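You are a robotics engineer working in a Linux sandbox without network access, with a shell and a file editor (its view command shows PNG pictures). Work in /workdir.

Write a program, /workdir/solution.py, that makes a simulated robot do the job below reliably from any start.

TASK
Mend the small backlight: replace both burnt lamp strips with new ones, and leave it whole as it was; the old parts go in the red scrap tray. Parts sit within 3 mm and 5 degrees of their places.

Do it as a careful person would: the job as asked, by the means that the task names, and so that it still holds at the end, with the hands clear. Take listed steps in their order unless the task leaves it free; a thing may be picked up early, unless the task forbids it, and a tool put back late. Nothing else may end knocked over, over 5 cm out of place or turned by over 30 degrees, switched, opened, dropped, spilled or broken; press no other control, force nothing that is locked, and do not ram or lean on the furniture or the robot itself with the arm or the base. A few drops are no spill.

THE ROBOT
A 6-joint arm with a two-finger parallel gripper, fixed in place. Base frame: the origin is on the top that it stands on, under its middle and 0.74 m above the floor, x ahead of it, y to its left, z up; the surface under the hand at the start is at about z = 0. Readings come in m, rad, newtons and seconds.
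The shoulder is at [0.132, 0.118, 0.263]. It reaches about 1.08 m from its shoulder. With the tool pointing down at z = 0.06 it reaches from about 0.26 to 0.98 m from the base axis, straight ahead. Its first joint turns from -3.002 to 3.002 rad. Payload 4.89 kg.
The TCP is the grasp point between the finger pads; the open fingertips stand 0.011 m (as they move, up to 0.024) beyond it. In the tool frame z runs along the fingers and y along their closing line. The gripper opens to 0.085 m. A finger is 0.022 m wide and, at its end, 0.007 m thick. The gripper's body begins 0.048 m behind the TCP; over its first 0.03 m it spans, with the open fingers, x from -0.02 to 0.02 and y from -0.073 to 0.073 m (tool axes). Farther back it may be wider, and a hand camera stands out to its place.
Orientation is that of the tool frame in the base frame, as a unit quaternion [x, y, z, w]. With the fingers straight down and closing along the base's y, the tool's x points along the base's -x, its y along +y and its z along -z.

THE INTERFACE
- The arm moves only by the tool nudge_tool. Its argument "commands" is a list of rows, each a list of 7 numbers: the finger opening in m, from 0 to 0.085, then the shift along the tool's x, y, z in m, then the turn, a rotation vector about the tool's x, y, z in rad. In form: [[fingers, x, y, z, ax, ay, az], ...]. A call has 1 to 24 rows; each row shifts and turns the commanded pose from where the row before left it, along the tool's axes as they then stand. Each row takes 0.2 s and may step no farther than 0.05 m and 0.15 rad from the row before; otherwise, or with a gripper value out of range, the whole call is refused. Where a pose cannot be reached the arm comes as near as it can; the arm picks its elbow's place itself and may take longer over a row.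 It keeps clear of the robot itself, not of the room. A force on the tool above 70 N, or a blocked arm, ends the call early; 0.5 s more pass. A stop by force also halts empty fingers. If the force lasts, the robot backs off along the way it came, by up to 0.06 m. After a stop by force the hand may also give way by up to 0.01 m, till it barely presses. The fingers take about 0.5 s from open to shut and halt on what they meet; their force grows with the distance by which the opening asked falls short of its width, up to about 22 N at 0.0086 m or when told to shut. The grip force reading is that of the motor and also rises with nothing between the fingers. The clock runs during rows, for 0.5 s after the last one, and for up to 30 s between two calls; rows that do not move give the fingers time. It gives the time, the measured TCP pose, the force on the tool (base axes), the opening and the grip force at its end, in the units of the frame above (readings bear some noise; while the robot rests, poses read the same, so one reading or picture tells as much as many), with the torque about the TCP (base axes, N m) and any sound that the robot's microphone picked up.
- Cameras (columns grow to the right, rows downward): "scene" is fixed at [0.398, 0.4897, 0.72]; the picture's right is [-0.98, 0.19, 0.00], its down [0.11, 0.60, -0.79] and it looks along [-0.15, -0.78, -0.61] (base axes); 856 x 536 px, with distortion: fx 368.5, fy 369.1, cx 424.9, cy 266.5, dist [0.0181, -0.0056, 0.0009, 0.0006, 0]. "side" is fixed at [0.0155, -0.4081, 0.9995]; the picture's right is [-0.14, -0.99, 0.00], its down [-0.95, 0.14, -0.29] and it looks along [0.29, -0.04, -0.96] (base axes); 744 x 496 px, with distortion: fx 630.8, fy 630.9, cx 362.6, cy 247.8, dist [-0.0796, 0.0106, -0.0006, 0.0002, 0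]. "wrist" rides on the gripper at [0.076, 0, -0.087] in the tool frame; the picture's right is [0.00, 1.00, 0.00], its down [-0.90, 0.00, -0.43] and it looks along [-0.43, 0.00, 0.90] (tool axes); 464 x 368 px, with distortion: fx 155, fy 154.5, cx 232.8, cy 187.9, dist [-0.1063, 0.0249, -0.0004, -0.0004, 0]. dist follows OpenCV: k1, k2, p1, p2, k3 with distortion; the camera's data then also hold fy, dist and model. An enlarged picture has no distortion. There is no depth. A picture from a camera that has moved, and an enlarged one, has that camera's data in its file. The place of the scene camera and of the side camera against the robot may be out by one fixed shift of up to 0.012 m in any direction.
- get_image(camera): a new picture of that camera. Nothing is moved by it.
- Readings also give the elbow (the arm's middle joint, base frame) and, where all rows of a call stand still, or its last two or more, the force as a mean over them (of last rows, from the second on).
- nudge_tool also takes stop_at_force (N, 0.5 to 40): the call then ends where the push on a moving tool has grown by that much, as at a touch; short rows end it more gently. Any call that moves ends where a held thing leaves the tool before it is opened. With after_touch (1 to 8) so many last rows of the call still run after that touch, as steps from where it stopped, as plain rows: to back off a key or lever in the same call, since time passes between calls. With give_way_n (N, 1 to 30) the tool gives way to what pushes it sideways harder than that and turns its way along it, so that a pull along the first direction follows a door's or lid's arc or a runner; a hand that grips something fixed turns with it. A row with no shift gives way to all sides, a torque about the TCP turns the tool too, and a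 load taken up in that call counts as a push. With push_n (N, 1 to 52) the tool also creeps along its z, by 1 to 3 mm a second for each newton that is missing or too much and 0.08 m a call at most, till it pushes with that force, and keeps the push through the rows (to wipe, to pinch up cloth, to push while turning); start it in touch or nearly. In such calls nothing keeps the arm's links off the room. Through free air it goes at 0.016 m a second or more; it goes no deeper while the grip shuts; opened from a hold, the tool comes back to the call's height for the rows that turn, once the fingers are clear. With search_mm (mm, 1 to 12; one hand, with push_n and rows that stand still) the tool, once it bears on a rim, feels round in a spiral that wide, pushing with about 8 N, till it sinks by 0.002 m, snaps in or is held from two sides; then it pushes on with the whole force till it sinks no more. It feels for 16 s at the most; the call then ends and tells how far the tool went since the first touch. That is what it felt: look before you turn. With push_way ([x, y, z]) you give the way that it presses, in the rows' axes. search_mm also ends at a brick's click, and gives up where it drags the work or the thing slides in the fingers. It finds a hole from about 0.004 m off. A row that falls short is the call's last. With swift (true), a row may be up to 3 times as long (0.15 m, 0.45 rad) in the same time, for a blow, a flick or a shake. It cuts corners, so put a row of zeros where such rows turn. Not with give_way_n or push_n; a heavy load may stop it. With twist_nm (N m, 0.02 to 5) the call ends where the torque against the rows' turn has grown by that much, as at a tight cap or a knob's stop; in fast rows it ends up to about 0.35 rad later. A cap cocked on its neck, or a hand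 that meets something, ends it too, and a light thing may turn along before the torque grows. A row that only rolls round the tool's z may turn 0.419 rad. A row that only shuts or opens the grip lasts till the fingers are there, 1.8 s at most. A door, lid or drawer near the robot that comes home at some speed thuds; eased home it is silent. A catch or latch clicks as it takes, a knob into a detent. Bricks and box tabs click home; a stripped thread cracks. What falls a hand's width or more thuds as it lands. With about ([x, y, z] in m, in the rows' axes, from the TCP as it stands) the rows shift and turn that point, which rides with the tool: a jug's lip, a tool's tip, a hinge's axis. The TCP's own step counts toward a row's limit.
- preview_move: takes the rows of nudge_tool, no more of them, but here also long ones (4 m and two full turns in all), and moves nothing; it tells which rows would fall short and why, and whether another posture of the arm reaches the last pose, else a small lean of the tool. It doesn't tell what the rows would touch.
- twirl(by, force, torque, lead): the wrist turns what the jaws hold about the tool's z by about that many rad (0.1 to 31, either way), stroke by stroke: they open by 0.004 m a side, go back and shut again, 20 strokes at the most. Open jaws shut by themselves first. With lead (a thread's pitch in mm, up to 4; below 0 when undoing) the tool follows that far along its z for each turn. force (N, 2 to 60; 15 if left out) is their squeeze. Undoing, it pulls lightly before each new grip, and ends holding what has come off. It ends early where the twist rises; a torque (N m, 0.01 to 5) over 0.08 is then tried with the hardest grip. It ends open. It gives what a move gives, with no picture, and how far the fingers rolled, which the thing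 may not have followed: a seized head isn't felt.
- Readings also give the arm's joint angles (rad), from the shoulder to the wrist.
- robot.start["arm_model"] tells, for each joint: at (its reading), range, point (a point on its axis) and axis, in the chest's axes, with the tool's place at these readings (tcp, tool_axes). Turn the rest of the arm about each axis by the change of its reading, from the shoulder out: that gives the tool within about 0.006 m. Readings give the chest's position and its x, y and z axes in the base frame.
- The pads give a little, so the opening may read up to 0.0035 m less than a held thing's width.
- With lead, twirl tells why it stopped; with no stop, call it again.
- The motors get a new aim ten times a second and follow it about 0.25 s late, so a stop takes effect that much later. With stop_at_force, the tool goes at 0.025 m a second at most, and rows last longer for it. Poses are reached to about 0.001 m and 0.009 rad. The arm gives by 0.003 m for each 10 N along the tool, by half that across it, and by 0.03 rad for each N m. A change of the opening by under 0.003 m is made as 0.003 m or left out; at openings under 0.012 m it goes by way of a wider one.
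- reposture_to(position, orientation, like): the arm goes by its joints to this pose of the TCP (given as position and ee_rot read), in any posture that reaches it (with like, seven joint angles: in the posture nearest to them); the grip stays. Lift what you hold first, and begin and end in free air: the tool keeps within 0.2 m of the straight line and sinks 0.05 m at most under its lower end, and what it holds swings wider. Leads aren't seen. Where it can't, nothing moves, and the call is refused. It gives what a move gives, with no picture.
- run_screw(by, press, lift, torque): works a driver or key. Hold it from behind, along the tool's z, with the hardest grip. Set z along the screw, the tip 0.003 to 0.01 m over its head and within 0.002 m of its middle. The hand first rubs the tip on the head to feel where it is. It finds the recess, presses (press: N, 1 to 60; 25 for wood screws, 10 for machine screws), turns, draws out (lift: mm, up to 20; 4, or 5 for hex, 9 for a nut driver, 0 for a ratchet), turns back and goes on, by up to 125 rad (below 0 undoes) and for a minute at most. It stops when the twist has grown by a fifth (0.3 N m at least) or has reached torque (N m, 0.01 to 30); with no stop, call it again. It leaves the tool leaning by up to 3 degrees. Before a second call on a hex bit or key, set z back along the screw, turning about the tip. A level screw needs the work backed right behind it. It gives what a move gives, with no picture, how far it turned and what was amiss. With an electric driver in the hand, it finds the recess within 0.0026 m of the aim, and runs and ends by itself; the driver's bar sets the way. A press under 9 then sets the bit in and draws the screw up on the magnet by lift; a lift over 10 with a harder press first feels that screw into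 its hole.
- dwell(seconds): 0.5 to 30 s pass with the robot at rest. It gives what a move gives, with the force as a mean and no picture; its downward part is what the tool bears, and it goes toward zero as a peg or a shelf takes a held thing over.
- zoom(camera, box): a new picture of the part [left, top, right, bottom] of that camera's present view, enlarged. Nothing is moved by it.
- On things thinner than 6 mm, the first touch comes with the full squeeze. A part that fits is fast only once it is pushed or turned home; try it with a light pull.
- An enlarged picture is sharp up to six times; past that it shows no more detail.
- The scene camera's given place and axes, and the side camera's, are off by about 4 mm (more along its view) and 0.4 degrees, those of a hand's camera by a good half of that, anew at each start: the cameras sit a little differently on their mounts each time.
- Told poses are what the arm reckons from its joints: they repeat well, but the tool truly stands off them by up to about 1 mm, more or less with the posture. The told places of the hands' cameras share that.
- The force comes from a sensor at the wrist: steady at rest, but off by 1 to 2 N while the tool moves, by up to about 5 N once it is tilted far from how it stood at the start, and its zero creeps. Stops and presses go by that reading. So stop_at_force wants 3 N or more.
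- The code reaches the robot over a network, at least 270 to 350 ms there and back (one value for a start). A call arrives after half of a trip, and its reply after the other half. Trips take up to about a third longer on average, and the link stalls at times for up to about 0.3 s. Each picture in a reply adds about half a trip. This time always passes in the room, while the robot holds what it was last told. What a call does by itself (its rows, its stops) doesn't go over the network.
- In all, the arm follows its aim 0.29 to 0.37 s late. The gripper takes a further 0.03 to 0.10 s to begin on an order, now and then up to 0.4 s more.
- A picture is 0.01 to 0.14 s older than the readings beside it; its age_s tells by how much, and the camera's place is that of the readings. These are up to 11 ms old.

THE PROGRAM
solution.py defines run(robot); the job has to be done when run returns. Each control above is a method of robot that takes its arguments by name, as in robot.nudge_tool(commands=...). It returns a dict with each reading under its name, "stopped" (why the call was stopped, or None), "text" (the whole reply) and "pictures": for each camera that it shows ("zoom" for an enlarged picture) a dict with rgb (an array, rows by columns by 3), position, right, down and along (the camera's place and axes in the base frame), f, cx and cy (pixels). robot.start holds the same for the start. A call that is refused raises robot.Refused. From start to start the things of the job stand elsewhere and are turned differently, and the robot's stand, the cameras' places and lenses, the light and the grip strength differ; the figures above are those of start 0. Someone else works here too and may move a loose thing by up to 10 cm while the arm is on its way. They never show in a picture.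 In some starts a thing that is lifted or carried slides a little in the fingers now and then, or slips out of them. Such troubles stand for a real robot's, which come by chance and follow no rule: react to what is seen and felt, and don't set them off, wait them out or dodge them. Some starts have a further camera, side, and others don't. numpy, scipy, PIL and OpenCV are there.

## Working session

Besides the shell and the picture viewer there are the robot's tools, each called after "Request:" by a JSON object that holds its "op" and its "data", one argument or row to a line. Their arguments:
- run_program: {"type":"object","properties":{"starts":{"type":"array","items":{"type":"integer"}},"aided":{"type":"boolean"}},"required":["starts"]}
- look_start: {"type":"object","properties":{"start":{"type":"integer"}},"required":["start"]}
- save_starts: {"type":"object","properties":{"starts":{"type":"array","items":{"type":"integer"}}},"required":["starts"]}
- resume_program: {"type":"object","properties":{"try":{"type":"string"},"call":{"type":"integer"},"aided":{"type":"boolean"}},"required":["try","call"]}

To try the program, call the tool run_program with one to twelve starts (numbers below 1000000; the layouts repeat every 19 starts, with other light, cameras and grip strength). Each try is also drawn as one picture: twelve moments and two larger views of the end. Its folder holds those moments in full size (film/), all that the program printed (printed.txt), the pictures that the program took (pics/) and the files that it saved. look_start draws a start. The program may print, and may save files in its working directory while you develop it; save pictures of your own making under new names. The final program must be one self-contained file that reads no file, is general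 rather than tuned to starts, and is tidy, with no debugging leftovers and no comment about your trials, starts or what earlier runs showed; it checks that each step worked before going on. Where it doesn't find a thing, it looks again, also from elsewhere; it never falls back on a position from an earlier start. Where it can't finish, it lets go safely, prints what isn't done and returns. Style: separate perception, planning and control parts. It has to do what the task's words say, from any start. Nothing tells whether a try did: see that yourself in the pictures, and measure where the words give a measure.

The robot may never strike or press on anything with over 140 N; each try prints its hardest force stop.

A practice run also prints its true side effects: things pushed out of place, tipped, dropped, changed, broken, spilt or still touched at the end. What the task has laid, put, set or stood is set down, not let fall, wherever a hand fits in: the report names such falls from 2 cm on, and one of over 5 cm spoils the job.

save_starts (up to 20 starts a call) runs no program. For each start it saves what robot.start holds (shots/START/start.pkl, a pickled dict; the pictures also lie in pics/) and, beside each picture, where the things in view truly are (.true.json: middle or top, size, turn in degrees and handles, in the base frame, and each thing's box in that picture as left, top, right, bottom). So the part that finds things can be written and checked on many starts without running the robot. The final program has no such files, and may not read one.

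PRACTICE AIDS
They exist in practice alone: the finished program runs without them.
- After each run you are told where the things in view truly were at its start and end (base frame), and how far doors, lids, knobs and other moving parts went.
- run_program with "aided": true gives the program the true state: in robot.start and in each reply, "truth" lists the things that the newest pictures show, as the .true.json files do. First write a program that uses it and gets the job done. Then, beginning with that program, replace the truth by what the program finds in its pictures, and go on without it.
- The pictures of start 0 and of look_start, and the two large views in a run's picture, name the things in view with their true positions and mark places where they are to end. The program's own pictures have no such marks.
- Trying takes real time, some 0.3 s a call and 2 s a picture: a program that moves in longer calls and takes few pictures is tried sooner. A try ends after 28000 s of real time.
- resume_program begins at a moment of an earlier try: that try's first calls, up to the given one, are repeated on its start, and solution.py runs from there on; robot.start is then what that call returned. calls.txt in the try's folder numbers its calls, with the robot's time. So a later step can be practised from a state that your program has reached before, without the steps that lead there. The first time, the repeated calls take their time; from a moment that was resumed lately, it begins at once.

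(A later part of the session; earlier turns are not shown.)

Request:
{"op": "run_program", "data": {
  "starts": [700,701,702,703,704,705,706,707,708,709],
  "aided": false
}}

```text
start 700: the program ran to its end; ended at 378 s after 225 calls; force stops 0; side effects: none; picture: runs/036_start700/film.png
truly, at the start (base frame, m): white lamp strip middle [0.317, -0.19, 0.022], turned -90.0 degrees; spacer peg middle [0.236, -0.37, 0.03], turned -90.0 degrees; white lamp strip middle [0.292, -0.47, 0.025], turned -90.0 degrees; spacer peg middle [0.236, -0.47, 0.03], turned -90.0 degrees; white lamp strip middle [0.317, -0.25, 0.022], turned -90.0 degrees; spacer peg middle [0.236, -0.57, 0.03], turned -90.0 degrees; white lamp strip middle [0.292, -0.67, 0.025], turned -90.0 degrees; spacer peg middle [0.236, -0.67, 0.03], turned -90.0 degrees; burnt lamp strip middle [0.292, -0.37, 0.025], turned -90.0 degrees; burnt lamp strip middle [0.292, -0.57, 0.025], turned -90.0 degrees; scrap tray top [0.292, -0.825, 0.012], turned -90.0 degrees; backlight pan middle [0.292, -0.52, 0.017], turned -90.0 degrees; leaflet middle [0.569, -0.534, 0.133], turned -87.0 degrees; grey job board middle [0.292, -0.525, 0.01], turned -90.0 degrees
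truly, at the end (base frame, m): white lamp strip middle [0.292, -0.57, 0.025], turned -90.0 degrees; spacer peg middle [0.235, -0.37, 0.031], turned -99.0 degrees; white lamp strip middle [0.292, -0.47, 0.025], turned -90.0 degrees; spacer peg middle [0.236, -0.47, 0.03], turned -90.0 degrees; white lamp strip middle [0.292, -0.37, 0.025], turned -90.0 degrees; spacer peg middle [0.236, -0.57, 0.03], turned -89.0 degrees; white lamp strip middle [0.292, -0.67, 0.025], turned -90.0 degrees; spacer peg middle [0.236, -0.67, 0.03], turned -90.0 degrees; burnt lamp strip middle [0.305, -0.843, 0.022], turned -90.0 degrees; burnt lamp strip middle [0.279, -0.807, 0.022], turned -90.0 degrees; scrap tray top [0.292, -0.825, 0.012], turned -90.0 degrees; red scrap tray middle [0.292, -0.825, 0.021], turned -90.0 degrees; backlight pan middle [0.292, -0.52, 0.017], turned -90.0 degrees; grey job board middle [0.292, -0.525, 0.01], turned -90.0 degrees; leaflet middle [0.569, -0.534, 0.133], turned -87.0 degrees
The backlight is mended.

start 701: the program ran to its end; ended at 366 s after 228 calls; force stops 0; side effects: none; picture: runs/036_start701/film.png
truly, at the start (base frame, m): white lamp strip middle [0.299, -0.153, 0.018], turned 111.0 degrees; spacer peg middle [0.236, -0.37, 0.03], turned -90.0 degrees; white lamp strip middle [0.292, -0.47, 0.025], turned -90.0 degrees; spacer peg middle [0.236, -0.47, 0.03], turned -90.0 degrees; white lamp strip middle [0.31, -0.221, 0.018], turned 92.0 degrees; spacer peg middle [0.236, -0.57, 0.03], turned -90.0 degrees; white lamp strip middle [0.292, -0.67, 0.025], turned -90.0 degrees; spacer peg middle [0.236, -0.67, 0.03], turned -90.0 degrees; burnt lamp strip middle [0.292, -0.37, 0.025], turned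 -90.0 degrees; burnt lamp strip middle [0.292, -0.57, 0.025], turned -90.0 degrees; scrap tray top [0.292, -0.825, 0.012], turned -90.0 degrees; backlight pan middle [0.292, -0.52, 0.017], turned -90.0 degrees; grey job board middle [0.292, -0.525, 0.01], turned -90.0 degrees; leaflet middle [0.572, -0.533, 0.133], turned -92.0 degrees
truly, at the end (base frame, m): white lamp strip middle [0.292, -0.37, 0.025], turned -90.0 degrees; spacer peg middle [0.236, -0.37, 0.029], turned -87.0 degrees; white lamp strip middle [0.292, -0.47, 0.025], turned -90.0 degrees; spacer peg middle [0.236, -0.47, 0.03], turned -90.0 degrees; white lamp strip middle [0.292, -0.57, 0.025], turned -90.0 degrees; spacer peg middle [0.236, -0.57, 0.029], turned -89.0 degrees; white lamp strip middle [0.292, -0.67, 0.025], turned -90.0 degrees; spacer peg middle [0.236, -0.67, 0.03], turned -90.0 degrees; burnt lamp strip middle [0.306, -0.844, 0.022], turned -90.0 degrees; burnt lamp strip middle [0.279, -0.808, 0.022], turned -90.0 degrees; scrap tray top [0.292, -0.825, 0.012], turned -90.0 degrees; red scrap tray middle [0.292, -0.825, 0.021], turned -90.0 degrees; backlight pan middle [0.292, -0.52, 0.017], turned -90.0 degrees; grey job board middle [0.292, -0.525, 0.01], turned -90.0 degrees; leaflet middle [0.572, -0.533, 0.133], turned -92.0 degrees
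The backlight is mended.

start 702: the program ran to its end; ended at 367 s after 225 calls; force stops 0; side effects: none; picture: runs/036_start702/film.png
truly, at the start (base frame, m): white lamp strip middle [0.317, -0.19, 0.022], turned -90.0 degrees; spacer peg middle [0.236, -0.37, 0.03], turned -90.0 degrees; white lamp strip middle [0.292, -0.47, 0.025], turned -90.0 degrees; spacer peg middle [0.236, -0.47, 0.03], turned -90.0 degrees; white lamp strip middle [0.317, -0.25, 0.022], turned -90.0 degrees; spacer peg middle [0.236, -0.57, 0.03], turned -90.0 degrees; white lamp strip middle [0.292, -0.67, 0.025], turned -90.0 degrees; spacer peg middle [0.236, -0.67, 0.03], turned -90.0 degrees; burnt lamp strip middle [0.292, -0.37, 0.025], turned -90.0 degrees; burnt lamp strip middle [0.292, -0.57, 0.025], turned -90.0 degrees; scrap tray top [0.292, -0.825, 0.012], turned -90.0 degrees; backlight pan middle [0.292, -0.52, 0.017], turned -90.0 degrees; grey job board middle [0.292, -0.525, 0.01], turned -90.0 degrees; leaflet middle [0.554, -0.611, 0.133], turned -93.0 degrees
truly, at the end (base frame, m): white lamp strip middle [0.292, -0.57, 0.025], turned -90.0 degrees; spacer peg middle [0.236, -0.37, 0.03], turned -88.0 degrees; white lamp strip middle [0.292, -0.47, 0.025], turned -90.0 degrees; spacer peg middle [0.236, -0.47, 0.03], turned -90.0 degrees; white lamp strip middle [0.292, -0.37, 0.025], turned -90.0 degrees; spacer peg middle [0.236, -0.57, 0.03], turned -85.0 degrees; white lamp strip middle [0.292, -0.67, 0.025], turned -90.0 degrees; spacer peg middle [0.236, -0.67, 0.03], turned -90.0 degrees; burnt lamp strip middle [0.307, -0.844, 0.022], turned -90.0 degrees; burnt lamp strip middle [0.282, -0.807, 0.022], turned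 -90.0 degrees; scrap tray top [0.292, -0.825, 0.012], turned -90.0 degrees; red scrap tray middle [0.292, -0.825, 0.021], turned -90.0 degrees; backlight pan middle [0.292, -0.52, 0.017], turned -90.0 degrees; grey job board middle [0.292, -0.525, 0.01], turned -90.0 degrees; leaflet middle [0.554, -0.611, 0.133], turned -93.0 degrees
The backlight is mended.

start 703: the program ran to its end; ended at 376 s after 226 calls; force stops 0; side effects: none; picture: runs/036_start703/film.png
truly, at the start (base frame, m): white lamp strip middle [0.401, -0.163, 0.018], turned 55.0 degrees; spacer peg middle [0.236, -0.37, 0.03], turned -90.0 degrees; white lamp strip middle [0.292, -0.47, 0.025], turned -90.0 degrees; spacer peg middle [0.236, -0.47, 0.03], turned -90.0 degrees; white lamp strip middle [0.317, -0.25, 0.022], turned -90.0 degrees; spacer peg middle [0.236, -0.57, 0.03], turned -90.0 degrees; white lamp strip middle [0.292, -0.67, 0.025], turned -90.0 degrees; spacer peg middle [0.236, -0.67, 0.03], turned -90.0 degrees; burnt lamp strip middle [0.292, -0.37, 0.025], turned -90.0 degrees; burnt lamp strip middle [0.292, -0.57, 0.025], turned -90.0 degrees; scrap tray top [0.292, -0.825, 0.012], turned -90.0 degrees; leaflet middle [0.556, -0.575, 0.133], turned -90.0 degrees
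truly, at the end (base frame, m): white lamp strip middle [0.292, -0.37, 0.025], turned -90.0 degrees; spacer peg middle [0.236, -0.37, 0.029], turned -90.0 degrees; white lamp strip middle [0.292, -0.47, 0.025], turned -90.0 degrees; spacer peg middle [0.236, -0.47, 0.03], turned -90.0 degrees; white lamp strip middle [0.292, -0.57, 0.025], turned -90.0 degrees; spacer peg middle [0.236, -0.57, 0.03], turned -89.0 degrees; white lamp strip middle [0.292, -0.67, 0.025], turned -90.0 degrees; spacer peg middle [0.236, -0.67, 0.03], turned -90.0 degrees; burnt lamp strip middle [0.307, -0.843, 0.022], turned -90.0 degrees; burnt lamp strip middle [0.28, -0.807, 0.022], turned -90.0 degrees; scrap tray top [0.292, -0.825, 0.012], turned -90.0 degrees; red scrap tray middle [0.292, -0.825, 0.021], turned -90.0 degrees; backlight pan middle [0.292, -0.52, 0.017], turned -90.0 degrees; grey job board middle [0.292, -0.525, 0.01], turned -90.0 degrees; leaflet middle [0.556, -0.575, 0.133], turned -90.0 degrees
The backlight is mended.

start 704: the program ran to its end; ended at 609 s after 547 calls; force stops 0; side effects: none; picture: runs/036_start704/film.png
truly, at the start (base frame, m): white lamp strip middle [0.292, -0.125, 0.01], turned 104.0 degrees; spacer peg middle [0.136, -0.37, 0.03], turned -90.0 degrees; white lamp strip middle [0.192, -0.47, 0.025], turned -90.0 degrees; spacer peg middle [0.136, -0.47, 0.03], turned -90.0 degrees; white lamp strip middle [0.217, -0.25, 0.022], turned -90.0 degrees; spacer peg middle [0.136, -0.57, 0.03], turned -90.0 degrees; white lamp strip middle [0.192, -0.67, 0.025], turned -90.0 degrees; spacer peg middle [0.136, -0.67, 0.03], turned -90.0 degrees; burnt lamp strip middle [0.192, -0.37, 0.025], turned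 -90.0 degrees; burnt lamp strip middle [0.192, -0.57, 0.025], turned -90.0 degrees; scrap tray top [0.192, -0.825, 0.012], turned -90.0 degrees; backlight pan middle [0.192, -0.52, 0.017], turned -90.0 degrees; grey job board middle [0.192, -0.525, 0.01], turned -90.0 degrees; red scrap tray middle [0.192, -0.825, 0.021], turned -90.0 degrees
truly, at the end (base frame, m): white lamp strip middle [0.192, -0.57, 0.025], turned -90.0 degrees; spacer peg middle [0.136, -0.37, 0.029], turned -175.0 degrees; white lamp strip middle [0.192, -0.47, 0.025], turned -90.0 degrees; spacer peg middle [0.136, -0.47, 0.03], turned -90.0 degrees; white lamp strip middle [0.192, -0.37, 0.025], turned -90.0 degrees; spacer peg middle [0.136, -0.57, 0.029], turned -17.0 degrees; white lamp strip middle [0.192, -0.67, 0.025], turned -90.0 degrees; spacer peg middle [0.136, -0.67, 0.03], turned -90.0 degrees; burnt lamp strip middle [0.206, -0.843, 0.022], turned -90.0 degrees; burnt lamp strip middle [0.18, -0.806, 0.022], turned -90.0 degrees; scrap tray top [0.192, -0.825, 0.012], turned -90.0 degrees; red scrap tray middle [0.192, -0.825, 0.021], turned -90.0 degrees; backlight pan middle [0.192, -0.52, 0.017], turned -90.0 degrees; grey job board middle [0.192, -0.525, 0.01], turned -90.0 degrees; leaflet middle [0.481, -0.583, 0.133], turned -89.0 degrees
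The backlight is mended.

start 705: the program ran to its end; ended at 357 s after 224 calls; force stops 0; side effects: none; picture: runs/036_start705/film.png
truly, at the start (base frame, m): white lamp strip middle [0.317, -0.19, 0.022], turned -90.0 degrees; spacer peg middle [0.236, -0.37, 0.03], turned -90.0 degrees; white lamp strip middle [0.292, -0.47, 0.025], turned -90.0 degrees; spacer peg middle [0.236, -0.47, 0.03], turned -90.0 degrees; white lamp strip middle [0.317, -0.25, 0.022], turned -90.0 degrees; spacer peg middle [0.236, -0.57, 0.03], turned -90.0 degrees; white lamp strip middle [0.292, -0.67, 0.025], turned -90.0 degrees; spacer peg middle [0.236, -0.67, 0.03], turned -90.0 degrees; burnt lamp strip middle [0.292, -0.37, 0.025], turned -90.0 degrees; burnt lamp strip middle [0.292, -0.57, 0.025], turned -90.0 degrees; scrap tray top [0.292, -0.825, 0.012], turned -90.0 degrees; leaflet middle [0.551, -0.494, 0.133], turned -91.0 degrees; backlight pan middle [0.292, -0.52, 0.017], turned -90.0 degrees; grey job board middle [0.292, -0.525, 0.01], turned -90.0 degrees
truly, at the end (base frame, m): white lamp strip middle [0.292, -0.57, 0.025], turned -90.0 degrees; spacer peg middle [0.236, -0.37, 0.029], turned -90.0 degrees; white lamp strip middle [0.292, -0.47, 0.025], turned -90.0 degrees; spacer peg middle [0.236, -0.47, 0.03], turned -90.0 degrees; white lamp strip middle [0.292, -0.37, 0.025], turned -90.0 degrees; spacer peg middle [0.236, -0.57, 0.029], turned -90.0 degrees; white lamp strip middle [0.292, -0.67, 0.025], turned -90.0 degrees; spacer peg middle [0.236, -0.67, 0.03], turned -90.0 degrees; burnt lamp strip middle [0.307, -0.844, 0.022], turned -90.0 degrees; burnt lamp strip middle [0.28, -0.808, 0.022], turned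 -90.0 degrees; scrap tray top [0.292, -0.825, 0.012], turned -90.0 degrees; red scrap tray middle [0.292, -0.825, 0.021], turned -90.0 degrees; backlight pan middle [0.292, -0.52, 0.017], turned -90.0 degrees; grey job board middle [0.292, -0.525, 0.01], turned -90.0 degrees; leaflet middle [0.551, -0.494, 0.133], turned -91.0 degrees
The backlight is mended.

start 706: the program ran to its end; ended at 355 s after 225 calls; force stops 0; side effects: none; picture: runs/036_start706/film.png
truly, at the start (base frame, m): white lamp strip middle [0.288, 0.161, 0.022], turned -45.0 degrees; spacer peg middle [0.358, -0.024, 0.03], turned -45.0 degrees; white lamp strip middle [0.468, -0.055, 0.025], turned -45.0 degrees; spacer peg middle [0.429, -0.095, 0.03], turned -45.0 degrees; white lamp strip middle [0.33, 0.118, 0.022], turned -45.0 degrees; spacer peg middle [0.499, -0.165, 0.03], turned -45.0 degrees; white lamp strip middle [0.61, -0.197, 0.025], turned -45.0 degrees; spacer peg middle [0.57, -0.236, 0.03], turned -45.0 degrees; burnt lamp strip middle [0.397, 0.016, 0.025], turned -45.0 degrees; burnt lamp strip middle [0.539, -0.126, 0.025], turned -45.0 degrees; scrap tray top [0.719, -0.306, 0.012], turned -45.0 degrees; leaflet middle [0.687, 0.133, 0.133], turned -46.0 degrees
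truly, at the end (base frame, m): white lamp strip middle [0.539, -0.126, 0.025], turned -45.0 degrees; spacer peg middle [0.357, -0.024, 0.03], turned -44.0 degrees; white lamp strip middle [0.468, -0.055, 0.025], turned -45.0 degrees; spacer peg middle [0.428, -0.095, 0.03], turned -45.0 degrees; white lamp strip middle [0.397, 0.016, 0.025], turned -45.0 degrees; spacer peg middle [0.499, -0.165, 0.029], turned -47.0 degrees; white lamp strip middle [0.609, -0.196, 0.025], turned -45.0 degrees; spacer peg middle [0.57, -0.236, 0.03], turned -45.0 degrees; burnt lamp strip middle [0.742, -0.309, 0.022], turned -45.0 degrees; burnt lamp strip middle [0.698, -0.302, 0.022], turned -45.0 degrees; scrap tray top [0.719, -0.306, 0.012], turned -45.0 degrees; red scrap tray middle [0.719, -0.306, 0.021], turned -45.0 degrees; backlight pan middle [0.503, -0.09, 0.017], turned -45.0 degrees; grey job board middle [0.507, -0.094, 0.01], turned -45.0 degrees; leaflet middle [0.687, 0.133, 0.133], turned -46.0 degrees
The backlight is mended.

start 707: the program ran to its end; ended at 374 s after 228 calls; force stops 0; side effects: none; picture: runs/036_start707/film.png
truly, at the start (base frame, m): white lamp strip middle [0.856, -0.319, 0.015], turned 130.0 degrees; spacer peg middle [0.63, -0.236, 0.03], turned 180.0 degrees; white lamp strip middle [0.53, -0.292, 0.025], turned 180.0 degrees; spacer peg middle [0.53, -0.236, 0.03], turned 180.0 degrees; white lamp strip middle [0.75, -0.317, 0.022], turned 180.0 degrees; spacer peg middle [0.43, -0.236, 0.03], turned 180.0 degrees; white lamp strip middle [0.33, -0.292, 0.025], turned 180.0 degrees; spacer peg middle [0.33, -0.236, 0.03], turned 180.0 degrees; burnt lamp strip middle [0.63, -0.292, 0.025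], turned 180.0 degrees; burnt lamp strip middle [0.43, -0.292, 0.025], turned 180.0 degrees; scrap tray top [0.175, -0.292, 0.012], turned 180.0 degrees; leaflet middle [0.404, -0.576, 0.133], turned 178.0 degrees; backlight pan middle [0.48, -0.292, 0.017], turned 180.0 degrees; grey job board middle [0.475, -0.292, 0.01], turned 180.0 degrees; red scrap tray middle [0.175, -0.292, 0.021], turned 180.0 degrees
truly, at the end (base frame, m): white lamp strip middle [0.43, -0.292, 0.025], turned -180.0 degrees; spacer peg middle [0.63, -0.236, 0.03], turned -173.0 degrees; white lamp strip middle [0.53, -0.292, 0.025], turned 180.0 degrees; spacer peg middle [0.53, -0.236, 0.03], turned 180.0 degrees; white lamp strip middle [0.63, -0.292, 0.025], turned 180.0 degrees; spacer peg middle [0.43, -0.236, 0.029], turned -178.0 degrees; white lamp strip middle [0.33, -0.292, 0.025], turned 180.0 degrees; spacer peg middle [0.33, -0.236, 0.03], turned 180.0 degrees; burnt lamp strip middle [0.193, -0.306, 0.022], turned 180.0 degrees; burnt lamp strip middle [0.167, -0.306, 0.021], turned 180.0 degrees; scrap tray top [0.175, -0.292, 0.012], turned 180.0 degrees; red scrap tray middle [0.175, -0.292, 0.021], turned 180.0 degrees; backlight pan middle [0.48, -0.292, 0.017], turned 180.0 degrees; grey job board middle [0.475, -0.292, 0.01], turned 180.0 degrees; leaflet middle [0.404, -0.576, 0.133], turned 178.0 degrees
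The backlight is mended.

start 708: the program ran to its end; ended at 350 s after 227 calls; force stops 0; side effects: none; picture: runs/036_start708/film.png
truly, at the start (base frame, m): white lamp strip middle [0.344, -0.108, 0.018], turned 92.0 degrees; spacer peg middle [0.236, -0.32, 0.03], turned -90.0 degrees; white lamp strip middle [0.292, -0.42, 0.025], turned -90.0 degrees; spacer peg middle [0.236, -0.42, 0.03], turned -90.0 degrees; white lamp strip middle [0.317, -0.2, 0.022], turned -90.0 degrees; spacer peg middle [0.236, -0.52, 0.03], turned -90.0 degrees; white lamp strip middle [0.292, -0.62, 0.025], turned -90.0 degrees; spacer peg middle [0.236, -0.62, 0.03], turned -90.0 degrees; burnt lamp strip middle [0.292, -0.32, 0.025], turned -90.0 degrees; burnt lamp strip middle [0.292, -0.52, 0.025], turned -90.0 degrees; scrap tray top [0.292, -0.775, 0.012], turned -90.0 degrees; red scrap tray middle [0.292, -0.775, 0.021], turned -90.0 degrees; backlight pan middle [0.292, -0.47, 0.017], turned -90.0 degrees; grey job board middle [0.292, -0.475, 0.01], turned -90.0 degrees
truly, at the end (base frame, m): white lamp strip middle [0.292, -0.52, 0.025], turned -90.0 degrees; spacer peg middle [0.236, -0.32, 0.029], turned -92.0 degrees; white lamp strip middle [0.292, -0.42, 0.025], turned -90.0 degrees; spacer peg middle [0.236, -0.42, 0.03], turned -90.0 degrees; white lamp strip middle [0.292, -0.32, 0.025], turned -90.0 degrees; spacer peg middle [0.236, -0.52, 0.029], turned -90.0 degrees; white lamp strip middle [0.292, -0.62, 0.025], turned -90.0 degrees; spacer peg middle [0.236, -0.62, 0.03], turned -90.0 degrees; burnt lamp strip middle [0.305, -0.793, 0.022], turned -90.0 degrees; burnt lamp strip middle [0.28, -0.757, 0.022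], turned -90.0 degrees; scrap tray top [0.292, -0.775, 0.012], turned -90.0 degrees; red scrap tray middle [0.292, -0.775, 0.021], turned -90.0 degrees; backlight pan middle [0.292, -0.47, 0.017], turned -90.0 degrees; grey job board middle [0.292, -0.475, 0.01], turned -90.0 degrees; leaflet middle [0.57, -0.48, 0.133], turned -92.0 degrees
The backlight is mended.

start 709: the program ran to its end; ended at 433 s after 256 calls; force stops 0; side effects: none; picture: runs/036_start709/film.png
truly, at the start (base frame, m): white lamp strip middle [0.338, -0.144, 0.015], turned 142.0 degrees; spacer peg middle [0.236, -0.37, 0.03], turned -90.0 degrees; white lamp strip middle [0.292, -0.47, 0.025], turned -90.0 degrees; spacer peg middle [0.236, -0.47, 0.03], turned -90.0 degrees; white lamp strip middle [0.395, -0.277, 0.017], turned -107.0 degrees; spacer peg middle [0.236, -0.57, 0.03], turned -90.0 degrees; white lamp strip middle [0.292, -0.67, 0.025], turned -90.0 degrees; spacer peg middle [0.236, -0.67, 0.03], turned -90.0 degrees; burnt lamp strip middle [0.292, -0.37, 0.025], turned -90.0 degrees; burnt lamp strip middle [0.292, -0.57, 0.025], turned -90.0 degrees; scrap tray top [0.292, -0.825, 0.012], turned -90.0 degrees; backlight pan middle [0.292, -0.52, 0.017], turned -90.0 degrees; grey job board middle [0.292, -0.525, 0.01], turned -90.0 degrees; red scrap tray middle [0.292, -0.825, 0.021], turned -90.0 degrees
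truly, at the end (base frame, m): white lamp strip middle [0.292, -0.37, 0.025], turned -90.0 degrees; spacer peg middle [0.236, -0.37, 0.03], turned -91.0 degrees; white lamp strip middle [0.292, -0.47, 0.025], turned -90.0 degrees; spacer peg middle [0.236, -0.47, 0.03], turned -90.0 degrees; white lamp strip middle [0.292, -0.57, 0.025], turned -90.0 degrees; spacer peg middle [0.236, -0.57, 0.029], turned -89.0 degrees; white lamp strip middle [0.292, -0.67, 0.025], turned -90.0 degrees; spacer peg middle [0.236, -0.67, 0.03], turned -90.0 degrees; burnt lamp strip middle [0.306, -0.844, 0.022], turned -90.0 degrees; burnt lamp strip middle [0.28, -0.807, 0.022], turned -90.0 degrees; scrap tray top [0.292, -0.825, 0.012], turned -90.0 degrees; red scrap tray middle [0.292, -0.825, 0.021], turned -90.0 degrees; backlight pan middle [0.292, -0.52, 0.017], turned -90.0 degrees; grey job board middle [0.292, -0.525, 0.01], turned -90.0 degrees; leaflet middle [0.565, -0.563, 0.133], turned -91.0 degrees
The backlight is mended.
```

```bash
cd /workdir && ls runs/036_start700 runs/036_start700/film | head -40; ls runs/036_start700/pics | wc -l; grep -n -i -E "snap|pop|heard|click" runs/036_start700/calls.txt | cut -c1-220 | head -30; sed -n 95,125p runs/036_start700/calls.txt | cut -c1-220
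```

```text
runs/036_start700:
calls.txt
film
film.png
pics
printed.txt
solution.py

runs/036_start700/film:
00_0s.png
01_25s.png
02_43s.png
03_71s.png
04_88s.png
05_114s.png
06_137s.png
07_180s.png
08_212s.png
09_268s.png
10_315s.png
11_378s.png
144
95 167.4 s nudge_tool
96 170.5 s nudge_tool
97 173.1 s nudge_tool
98 174.4 s nudge_tool
99 175.8 s nudge_tool
100 178.1 s nudge_tool
101 178.6 s zoom
102 179.2 s zoom
103 180.1 s preview_move
104 180.5 s preview_move
105 181.0 s preview_move
106 183.8 s nudge_tool
107 184.2 s zoom
108 184.8 s zoom
109 187.3 s nudge_tool
110 189.4 s nudge_tool
111 190.9 s nudge_tool
112 194.1 s nudge_tool
113 194.6 s preview_move
114 197.3 s nudge_tool
115 197.7 s zoom
116 198.2 s zoom
117 201.0 s nudge_tool
118 202.5 s nudge_tool
119 204.4 s nudge_tool
120 211.7 s nudge_tool
121 214.8 s nudge_tool
122 216.0 s nudge_tool
123 217.5 s nudge_tool
124 219.7 s nudge_tool
125 220.0 s zoom
```

View /workdir/runs/036_start700/film.png

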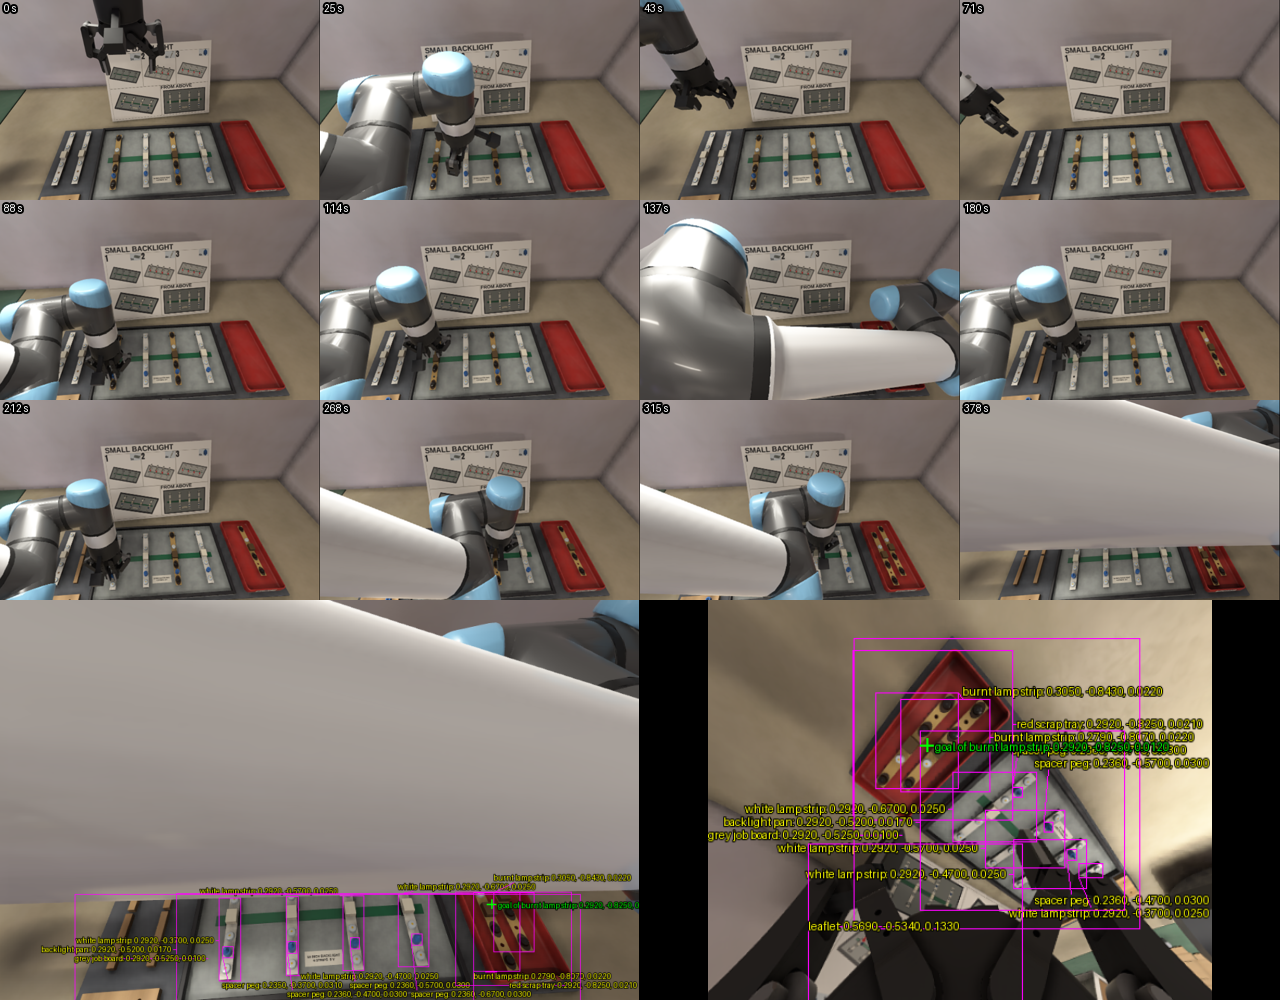

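```bash
cd /workdir && sed -n 112,132p runs/036_start700/calls.txt; ls runs/036_start700/pics | sed -n 1,200p | tr '\n' ' '; cat dev/shim.py; cat dev/resume.py; cat tmp/sl.sh
```

```text
112 194.1 s nudge_tool
113 194.6 s preview_move
114 197.3 s nudge_tool
115 197.7 s zoom
116 198.2 s zoom
117 201.0 s nudge_tool
118 202.5 s nudge_tool
119 204.4 s nudge_tool
120 211.7 s nudge_tool
121 214.8 s nudge_tool
122 216.0 s nudge_tool
123 217.5 s nudge_tool
124 219.7 s nudge_tool
125 220.0 s zoom
126 220.6 s zoom
127 221.8 s preview_move
128 222.2 s preview_move
129 222.8 s preview_move
130 225.9 s nudge_tool
131 226.4 s zoom
132 226.9 s zoom
000_scene.json 000_scene.png 000_side.json 000_side.png 000_wrist.json 000_wrist.png 005_zoom.json 005_zoom.png 009_zoom.json 009_zoom.png 010_zoom.json 010_zoom.png 014_zoom.json 014_zoom.png 015_zoom.json 015_zoom.png 019_zoom.json 019_zoom.png 020_zoom.json 020_zoom.png 024_zoom.json 024_zoom.png 025_zoom.json 025_zoom.png 026_zoom.json 026_zoom.png 027_zoom.json 027_zoom.png 029_zoom.json 029_zoom.png 030_zoom.json 030_zoom.png 035_zoom.json 035_zoom.png 039_zoom.json 039_zoom.png 043_zoom.json 043_zoom.png 047_zoom.json 047_zoom.png 053_zoom.json 053_zoom.png 055_zoom.json 055_zoom.png 064_zoom.json 064_zoom.png 065_zoom.json 065_zoom.png 074_zoom.json 074_zoom.png 075_zoom.json 075_zoom.png 081_zoom.json 081_zoom.png 082_zoom.json 082_zoom.png 091_zoom.json 091_zoom.png 092_zoom.json 092_zoom.png 099_zoom.json 099_zoom.png 100_zoom.json 100_zoom.png 106_zoom.json 106_zoom.png 107_zoom.json 107_zoom.png 115_zoom.json 115_zoom.png 116_zoom.json 116_zoom.png 125_zoom.json 125_zoom.png 126_zoom.json 126_zoom.png 132_zoom.json 132_zoom.png 133_zoom.json 133_zoom.png 141_zoom.json 141_zoom.png 142_zoom.json 142_zoom.png 153_zoom.json 153_zoom.png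 154_zoom.json 154_zoom.png 160_zoom.json 160_zoom.png 161_zoom.json 161_zoom.png 169_zoom.json 169_zoom.png 170_zoom.json 170_zoom.png 178_zoom.json 178_zoom.png 179_zoom.json 179_zoom.png 184_zoom.json 184_zoom.png 185_zoom.json 185_zoom.png 193_zoom.json 193_zoom.png 194_zoom.json 194_zoom.png 201_zoom.json 201_zoom.png 202_zoom.json 202_zoom.png 207_zoom.json 207_zoom.png 208_zoom.json 208_zoom.png 216_zoom.json 216_zoom.png 217_zoom.json 217_zoom.png 226_zoom.json 226_zoom.png 227_zoom.json 227_zoom.png 233_zoom.json 233_zoom.png 234_zoom.json 234_zoom.png 241_zoom.json 241_zoom.png 242_zoom.json 242_zoom.png 251_zoom.json 251_zoom.png 252_zoom.json 252_zoom.png 255_zoom.json 255_zoom.png 256_zoom.json 256_zoom.png 260_zoom.json 260_zoom.png 261_zoom.json 261_zoom.png 

# ---------------- development shim ----------------
import pickle, time as _time, traceback as _tb
np.set_printoptions(precision=1, suppress=True, linewidth=220)
_out = open('log.txt', 'w', buffering=1); _S = dict(clock=0, n=0, views=0, fits=[], job=None, truth=[], prev=0, t0=_time.time())
def _log(*a): print(f"{_S['clock']:6.1f} #{_S['n']:<3d}", *a, file=_out)
def _fr(F):
    j = _S['job']; B = inverse(j.scene.board) @ F if j and j.scene else F
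    return f"[{B[0,3]*1e3:.1f} {B[1,3]*1e3:.1f} {B[2,3]*1e3:.1f} | yaw {yaw_of(B)/DEG:.1f} pitch {-np.arcsin(B[2,0])/DEG:.1f} roll {np.arctan2(B[2,1],B[2,2])/DEG:.1f}]"
class _Robot:
    def __init__(s, r): s.r = r; s.start = r.start; s.Refused = r.Refused
    def __getattr__(s, name):
        def call(**kw):
            _S['n'] += 1
            try: r = getattr(s.r, name)(**kw)
            except s.r.Refused as e: _log('REFUSED', name, str(e)[:200]); raise
            _S['clock'] = r.get('clock', _S['clock'])
            if r.get('truth'): _S['truth'] = r['truth']
            if name == 'preview_move':
                if 'every row is in reach' not in r['text']: _log('  preview:', r['text'][:160].replace('\n', ' '))
            elif name == 'nudge_tool':
                T = pose(r['position'], Rotation.from_quat(r['ee_rot']).as_matrix())
                ex = [k[:40] for k in r if 'reach' in k]
                _log(f"  mv{len(kw['commands'])} g{kw['commands'][0][0]*1e3:.0f} f{kw.get('stop_at_force','-')}", _fr(T @ spin(X, np.pi)), 'F', np.array(r.get('mean force', r['contact_force'])), f"w{r['width']*1e3:.1f}/{r.get('gripper_force',0):.0f}", r.get('heard', ''), (r['stopped'] or '')[:70], *ex)
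            return r
        return call
_vi = View.__init__
def _view_init(s, p):
    _vi(s, p); s.pic = dict(p); s.pic['rgb'] = cv2.imencode('.png', p['rgb'])[1]; s.pic = {k: v for k, v in s.pic.items()}
View.__init__ = _view_init
def _solids(sh): return None if sh is None else [(s.corners, s.colour, s.spacing) for s in sh.solids]
def _record(tag, shape, guesses, views, prior, score, frame, reaches=None):
    k = len(_S['fits']); _S['fits'].append(tag)
    name = next((x.name for x in (NEW_STRIP, BURNT_STRIP, PEG) if x.shape is shape), f'fixture{len(shape.solids)}')
    pickle.dump(dict(name=name, shape=_solids(shape), guesses=guesses, prior=prior, score=score, frame=frame, reaches=reaches,
                     views=[(v.pic, v.frame, _solids(v.blinds)) for v in views], truth=_S['truth']), open(f'fit{k:03d}.pkl', 'wb'))
    d = departure(guesses[0], frame); t = ''
    c = carry(frame, (0, 0, 7 * MM if name == 'peg' else 2 * MM))
    near = [np.array(x['centre']) - c for x in _S['truth'] if 'centre' in x and x['name'].split()[-1] == name.split()[-1]]
    if near: t = f"truth-est {min(near, key=np.linalg.norm)*1e3}"
    _log(f' fit{k:03d} {tag} {name} n{len(guesses)} like {score:.2f}', _fr(frame), 'moved', d[:3] * 1e3, d[3:] / DEG, t)
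_bf = best_fit
def best_fit(shape, guesses, views, prior, *a, **k):
    score, frame = _bf(shape, guesses, views, prior, *a, **k); _record('', shape, guesses, views, prior, score, frame, a); return score, frame
_cal = calibrate
def calibrate(shape, guess, views):
    frame, slip = _cal(shape, guess, views); _log('slip', slip[:3] * 1e3, slip[3:] * 1e3, 'pan', frame[:3, 3] * 1e3, yaw_of(frame) / DEG)
    _record('cal', shape, [guess], views, None, likeness(shape, frame, views), frame); return frame, slip
def _trace(owner, name, show=lambda a, r: ''):
    f = getattr(owner, name) if owner else globals()[name]
    def g(*a, **k):
        t = _time.process_time()
        try: r = f(*a, **k)
        except Trouble as e: _log(f'{name} TROUBLE', e); raise
        _log(name, show(a, r), f'cpu{_time.process_time()-t:.1f}'); return r
    setattr(owner, name, g) if owner else globals().__setitem__(name, g)
_trace(None, 'match_looks', lambda a, r: (round(float(r[0]), 2), None if r[1] is None else (r[1][:2, 3] * 1e3, round(yaw_of(r[1]) / DEG))))
_trace(None, 'sightings', lambda a, r: [_fr(x).split(' pitch')[0] for x in r[:6]])
_trace(Planner, 'transfer', lambda a, r: (a[1].kind.name, a[2].fixture.kind.name, len(a[2].places), r and (round(r[0].cost, 2), r[0].width, _fr(r[1] @ spin(X, np.pi)))))
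_trace(Planner, 'approach', lambda a, r: ('ok' if r else 'NONE', _fr(a[1] @ spin(X, np.pi)), np.round(a[0].arm.kinematics.solve(a[0].hover(a[1], hand_points(a[2].opening), a[0].scene.terrain(), way_out(a[1])), a[0].arm.joints) if False else 0, 2)))
_trace(Planner, 'placement', lambda a, r: r and _fr(a[3].fixture.frame @ r[0]))
_trace(Planner, 'drag', lambda a, r: r and (_fr(r[1] @ spin(X, np.pi)), r[2] * 1e3)); _trace(Handler, 'drag'); _trace(Arm, 'feel_for_hole'); _trace(Handler, 'take'); _trace(Handler, 'leave'); _trace(Handler, 'lower', lambda a, r: (r, _fr(a[2] @ spin(X, np.pi)))); _trace(Handler, 'get_clear'); _trace(Handler, 'press_home')
_trace(Lookout, 'find_part'); _trace(Lookout, 'find_fixture'); _trace(Lookout, 'look_from')
_trace(Job, 'bring', lambda a, r: f'DONE {r.kind.name} -> {a[2].fixture.kind.name} real {_time.time()-_S["t0"]:.0f}')
_sc = scorch
def scorch(seat, view):
    r = _sc(seat, view); _log(f'scorch {r:.2f}'); return r
_ji = Job.__init__
def _job_init(s, robot): _ji(s, robot); _S['job'] = s
Job.__init__ = _job_init
_run = run
def run(robot):
    try: _run(_Robot(robot))
    except Exception: _log(_tb.format_exc()); print('CRASH', _tb.format_exc()[-600:])
    _log('END real', round(_time.time() - _S['t0']))


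_KEEP = {'chest position': [-0.0001, 0.0, 0.2631], 'chest axes': [[1.0, 0.0, 0.0], [0.0, 1.0, 0.0], [0.0, 0.0, 1.0]], 'arm_model': {'at': [-1.17478, 0.26058, 0.0, 1.51931, 1.77971, 1.5708, -1.17496], 'range': [[-2.96706, 2.96706], [-1.65806, 1.95477], [0.0, 0.0], [0.03491, 2.86234], [-1.15192, 4.76475], [-2.96706, 2.96706], [-3.05433, 3.05433]], 'point': [[0.06, 0.0, 0.0], [0.1873, 0.0532, 0.0], [0.1873, 0.0532, 0.0], [0.1087, -0.0983, 0.4107], [0.2566, -0.4521, 0.3294], [0.3738, -0.4031, 0.3294], [0.4124, -0.4954, 0.2293]], 'axis': [[0.0, 0.0, 1.0], [0.9226, 0.3857, 0.0], [0.0, 0.0, 0.0], [0.9226, 0.3857, 0.0], [-0.9226, -0.3857, 0.0], [-0.3857, 0.9226, 0.0], [0.0, 0.0001, -1.0]], 'slides': [False, False, False, False, False, False, False], 'tcp': [0.4124, -0.4954, 0.0873], 'tool_axes': [[-1.0, -0.0001, 0.0], [-0.0001, 1.0, 0.0001], [0.0, 0.0001, -1.0]]}}
_ri = _Robot.__init__
def _robot_init(s, r):
    _ri(s, r)
    if 'wrist' not in r.start.get('pictures', {}):
        s.start = dict(r.start, **_KEEP); s.start['pictures'] = {n: r.get_image(camera=n)['pictures'][n] for n in ('scene', 'wrist')}
_Robot.__init__ = _robot_init
_mend = Job.mend
class _Enough(Trouble): pass
_br = Job.bring
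def _bring(s, parts, target):
    _br(s, parts, target); raise _Enough('first move done')
Job.bring = _bring
Job.find_spares = lambda s: []
# slice of a log: run from-call to-call
awk -v a=$2 -v b=$3 '{n=substr($2,2)+0; if(n>=a&&n<=b) print}' runs/$1/log.txt | sed 's/  */ /g; s/pitch //; s/roll //; s/yaw //; s/truth-est/t/; s/np.float64//; s/ cpu[0-9.]*//' | cut -c1-${W:-170}
```

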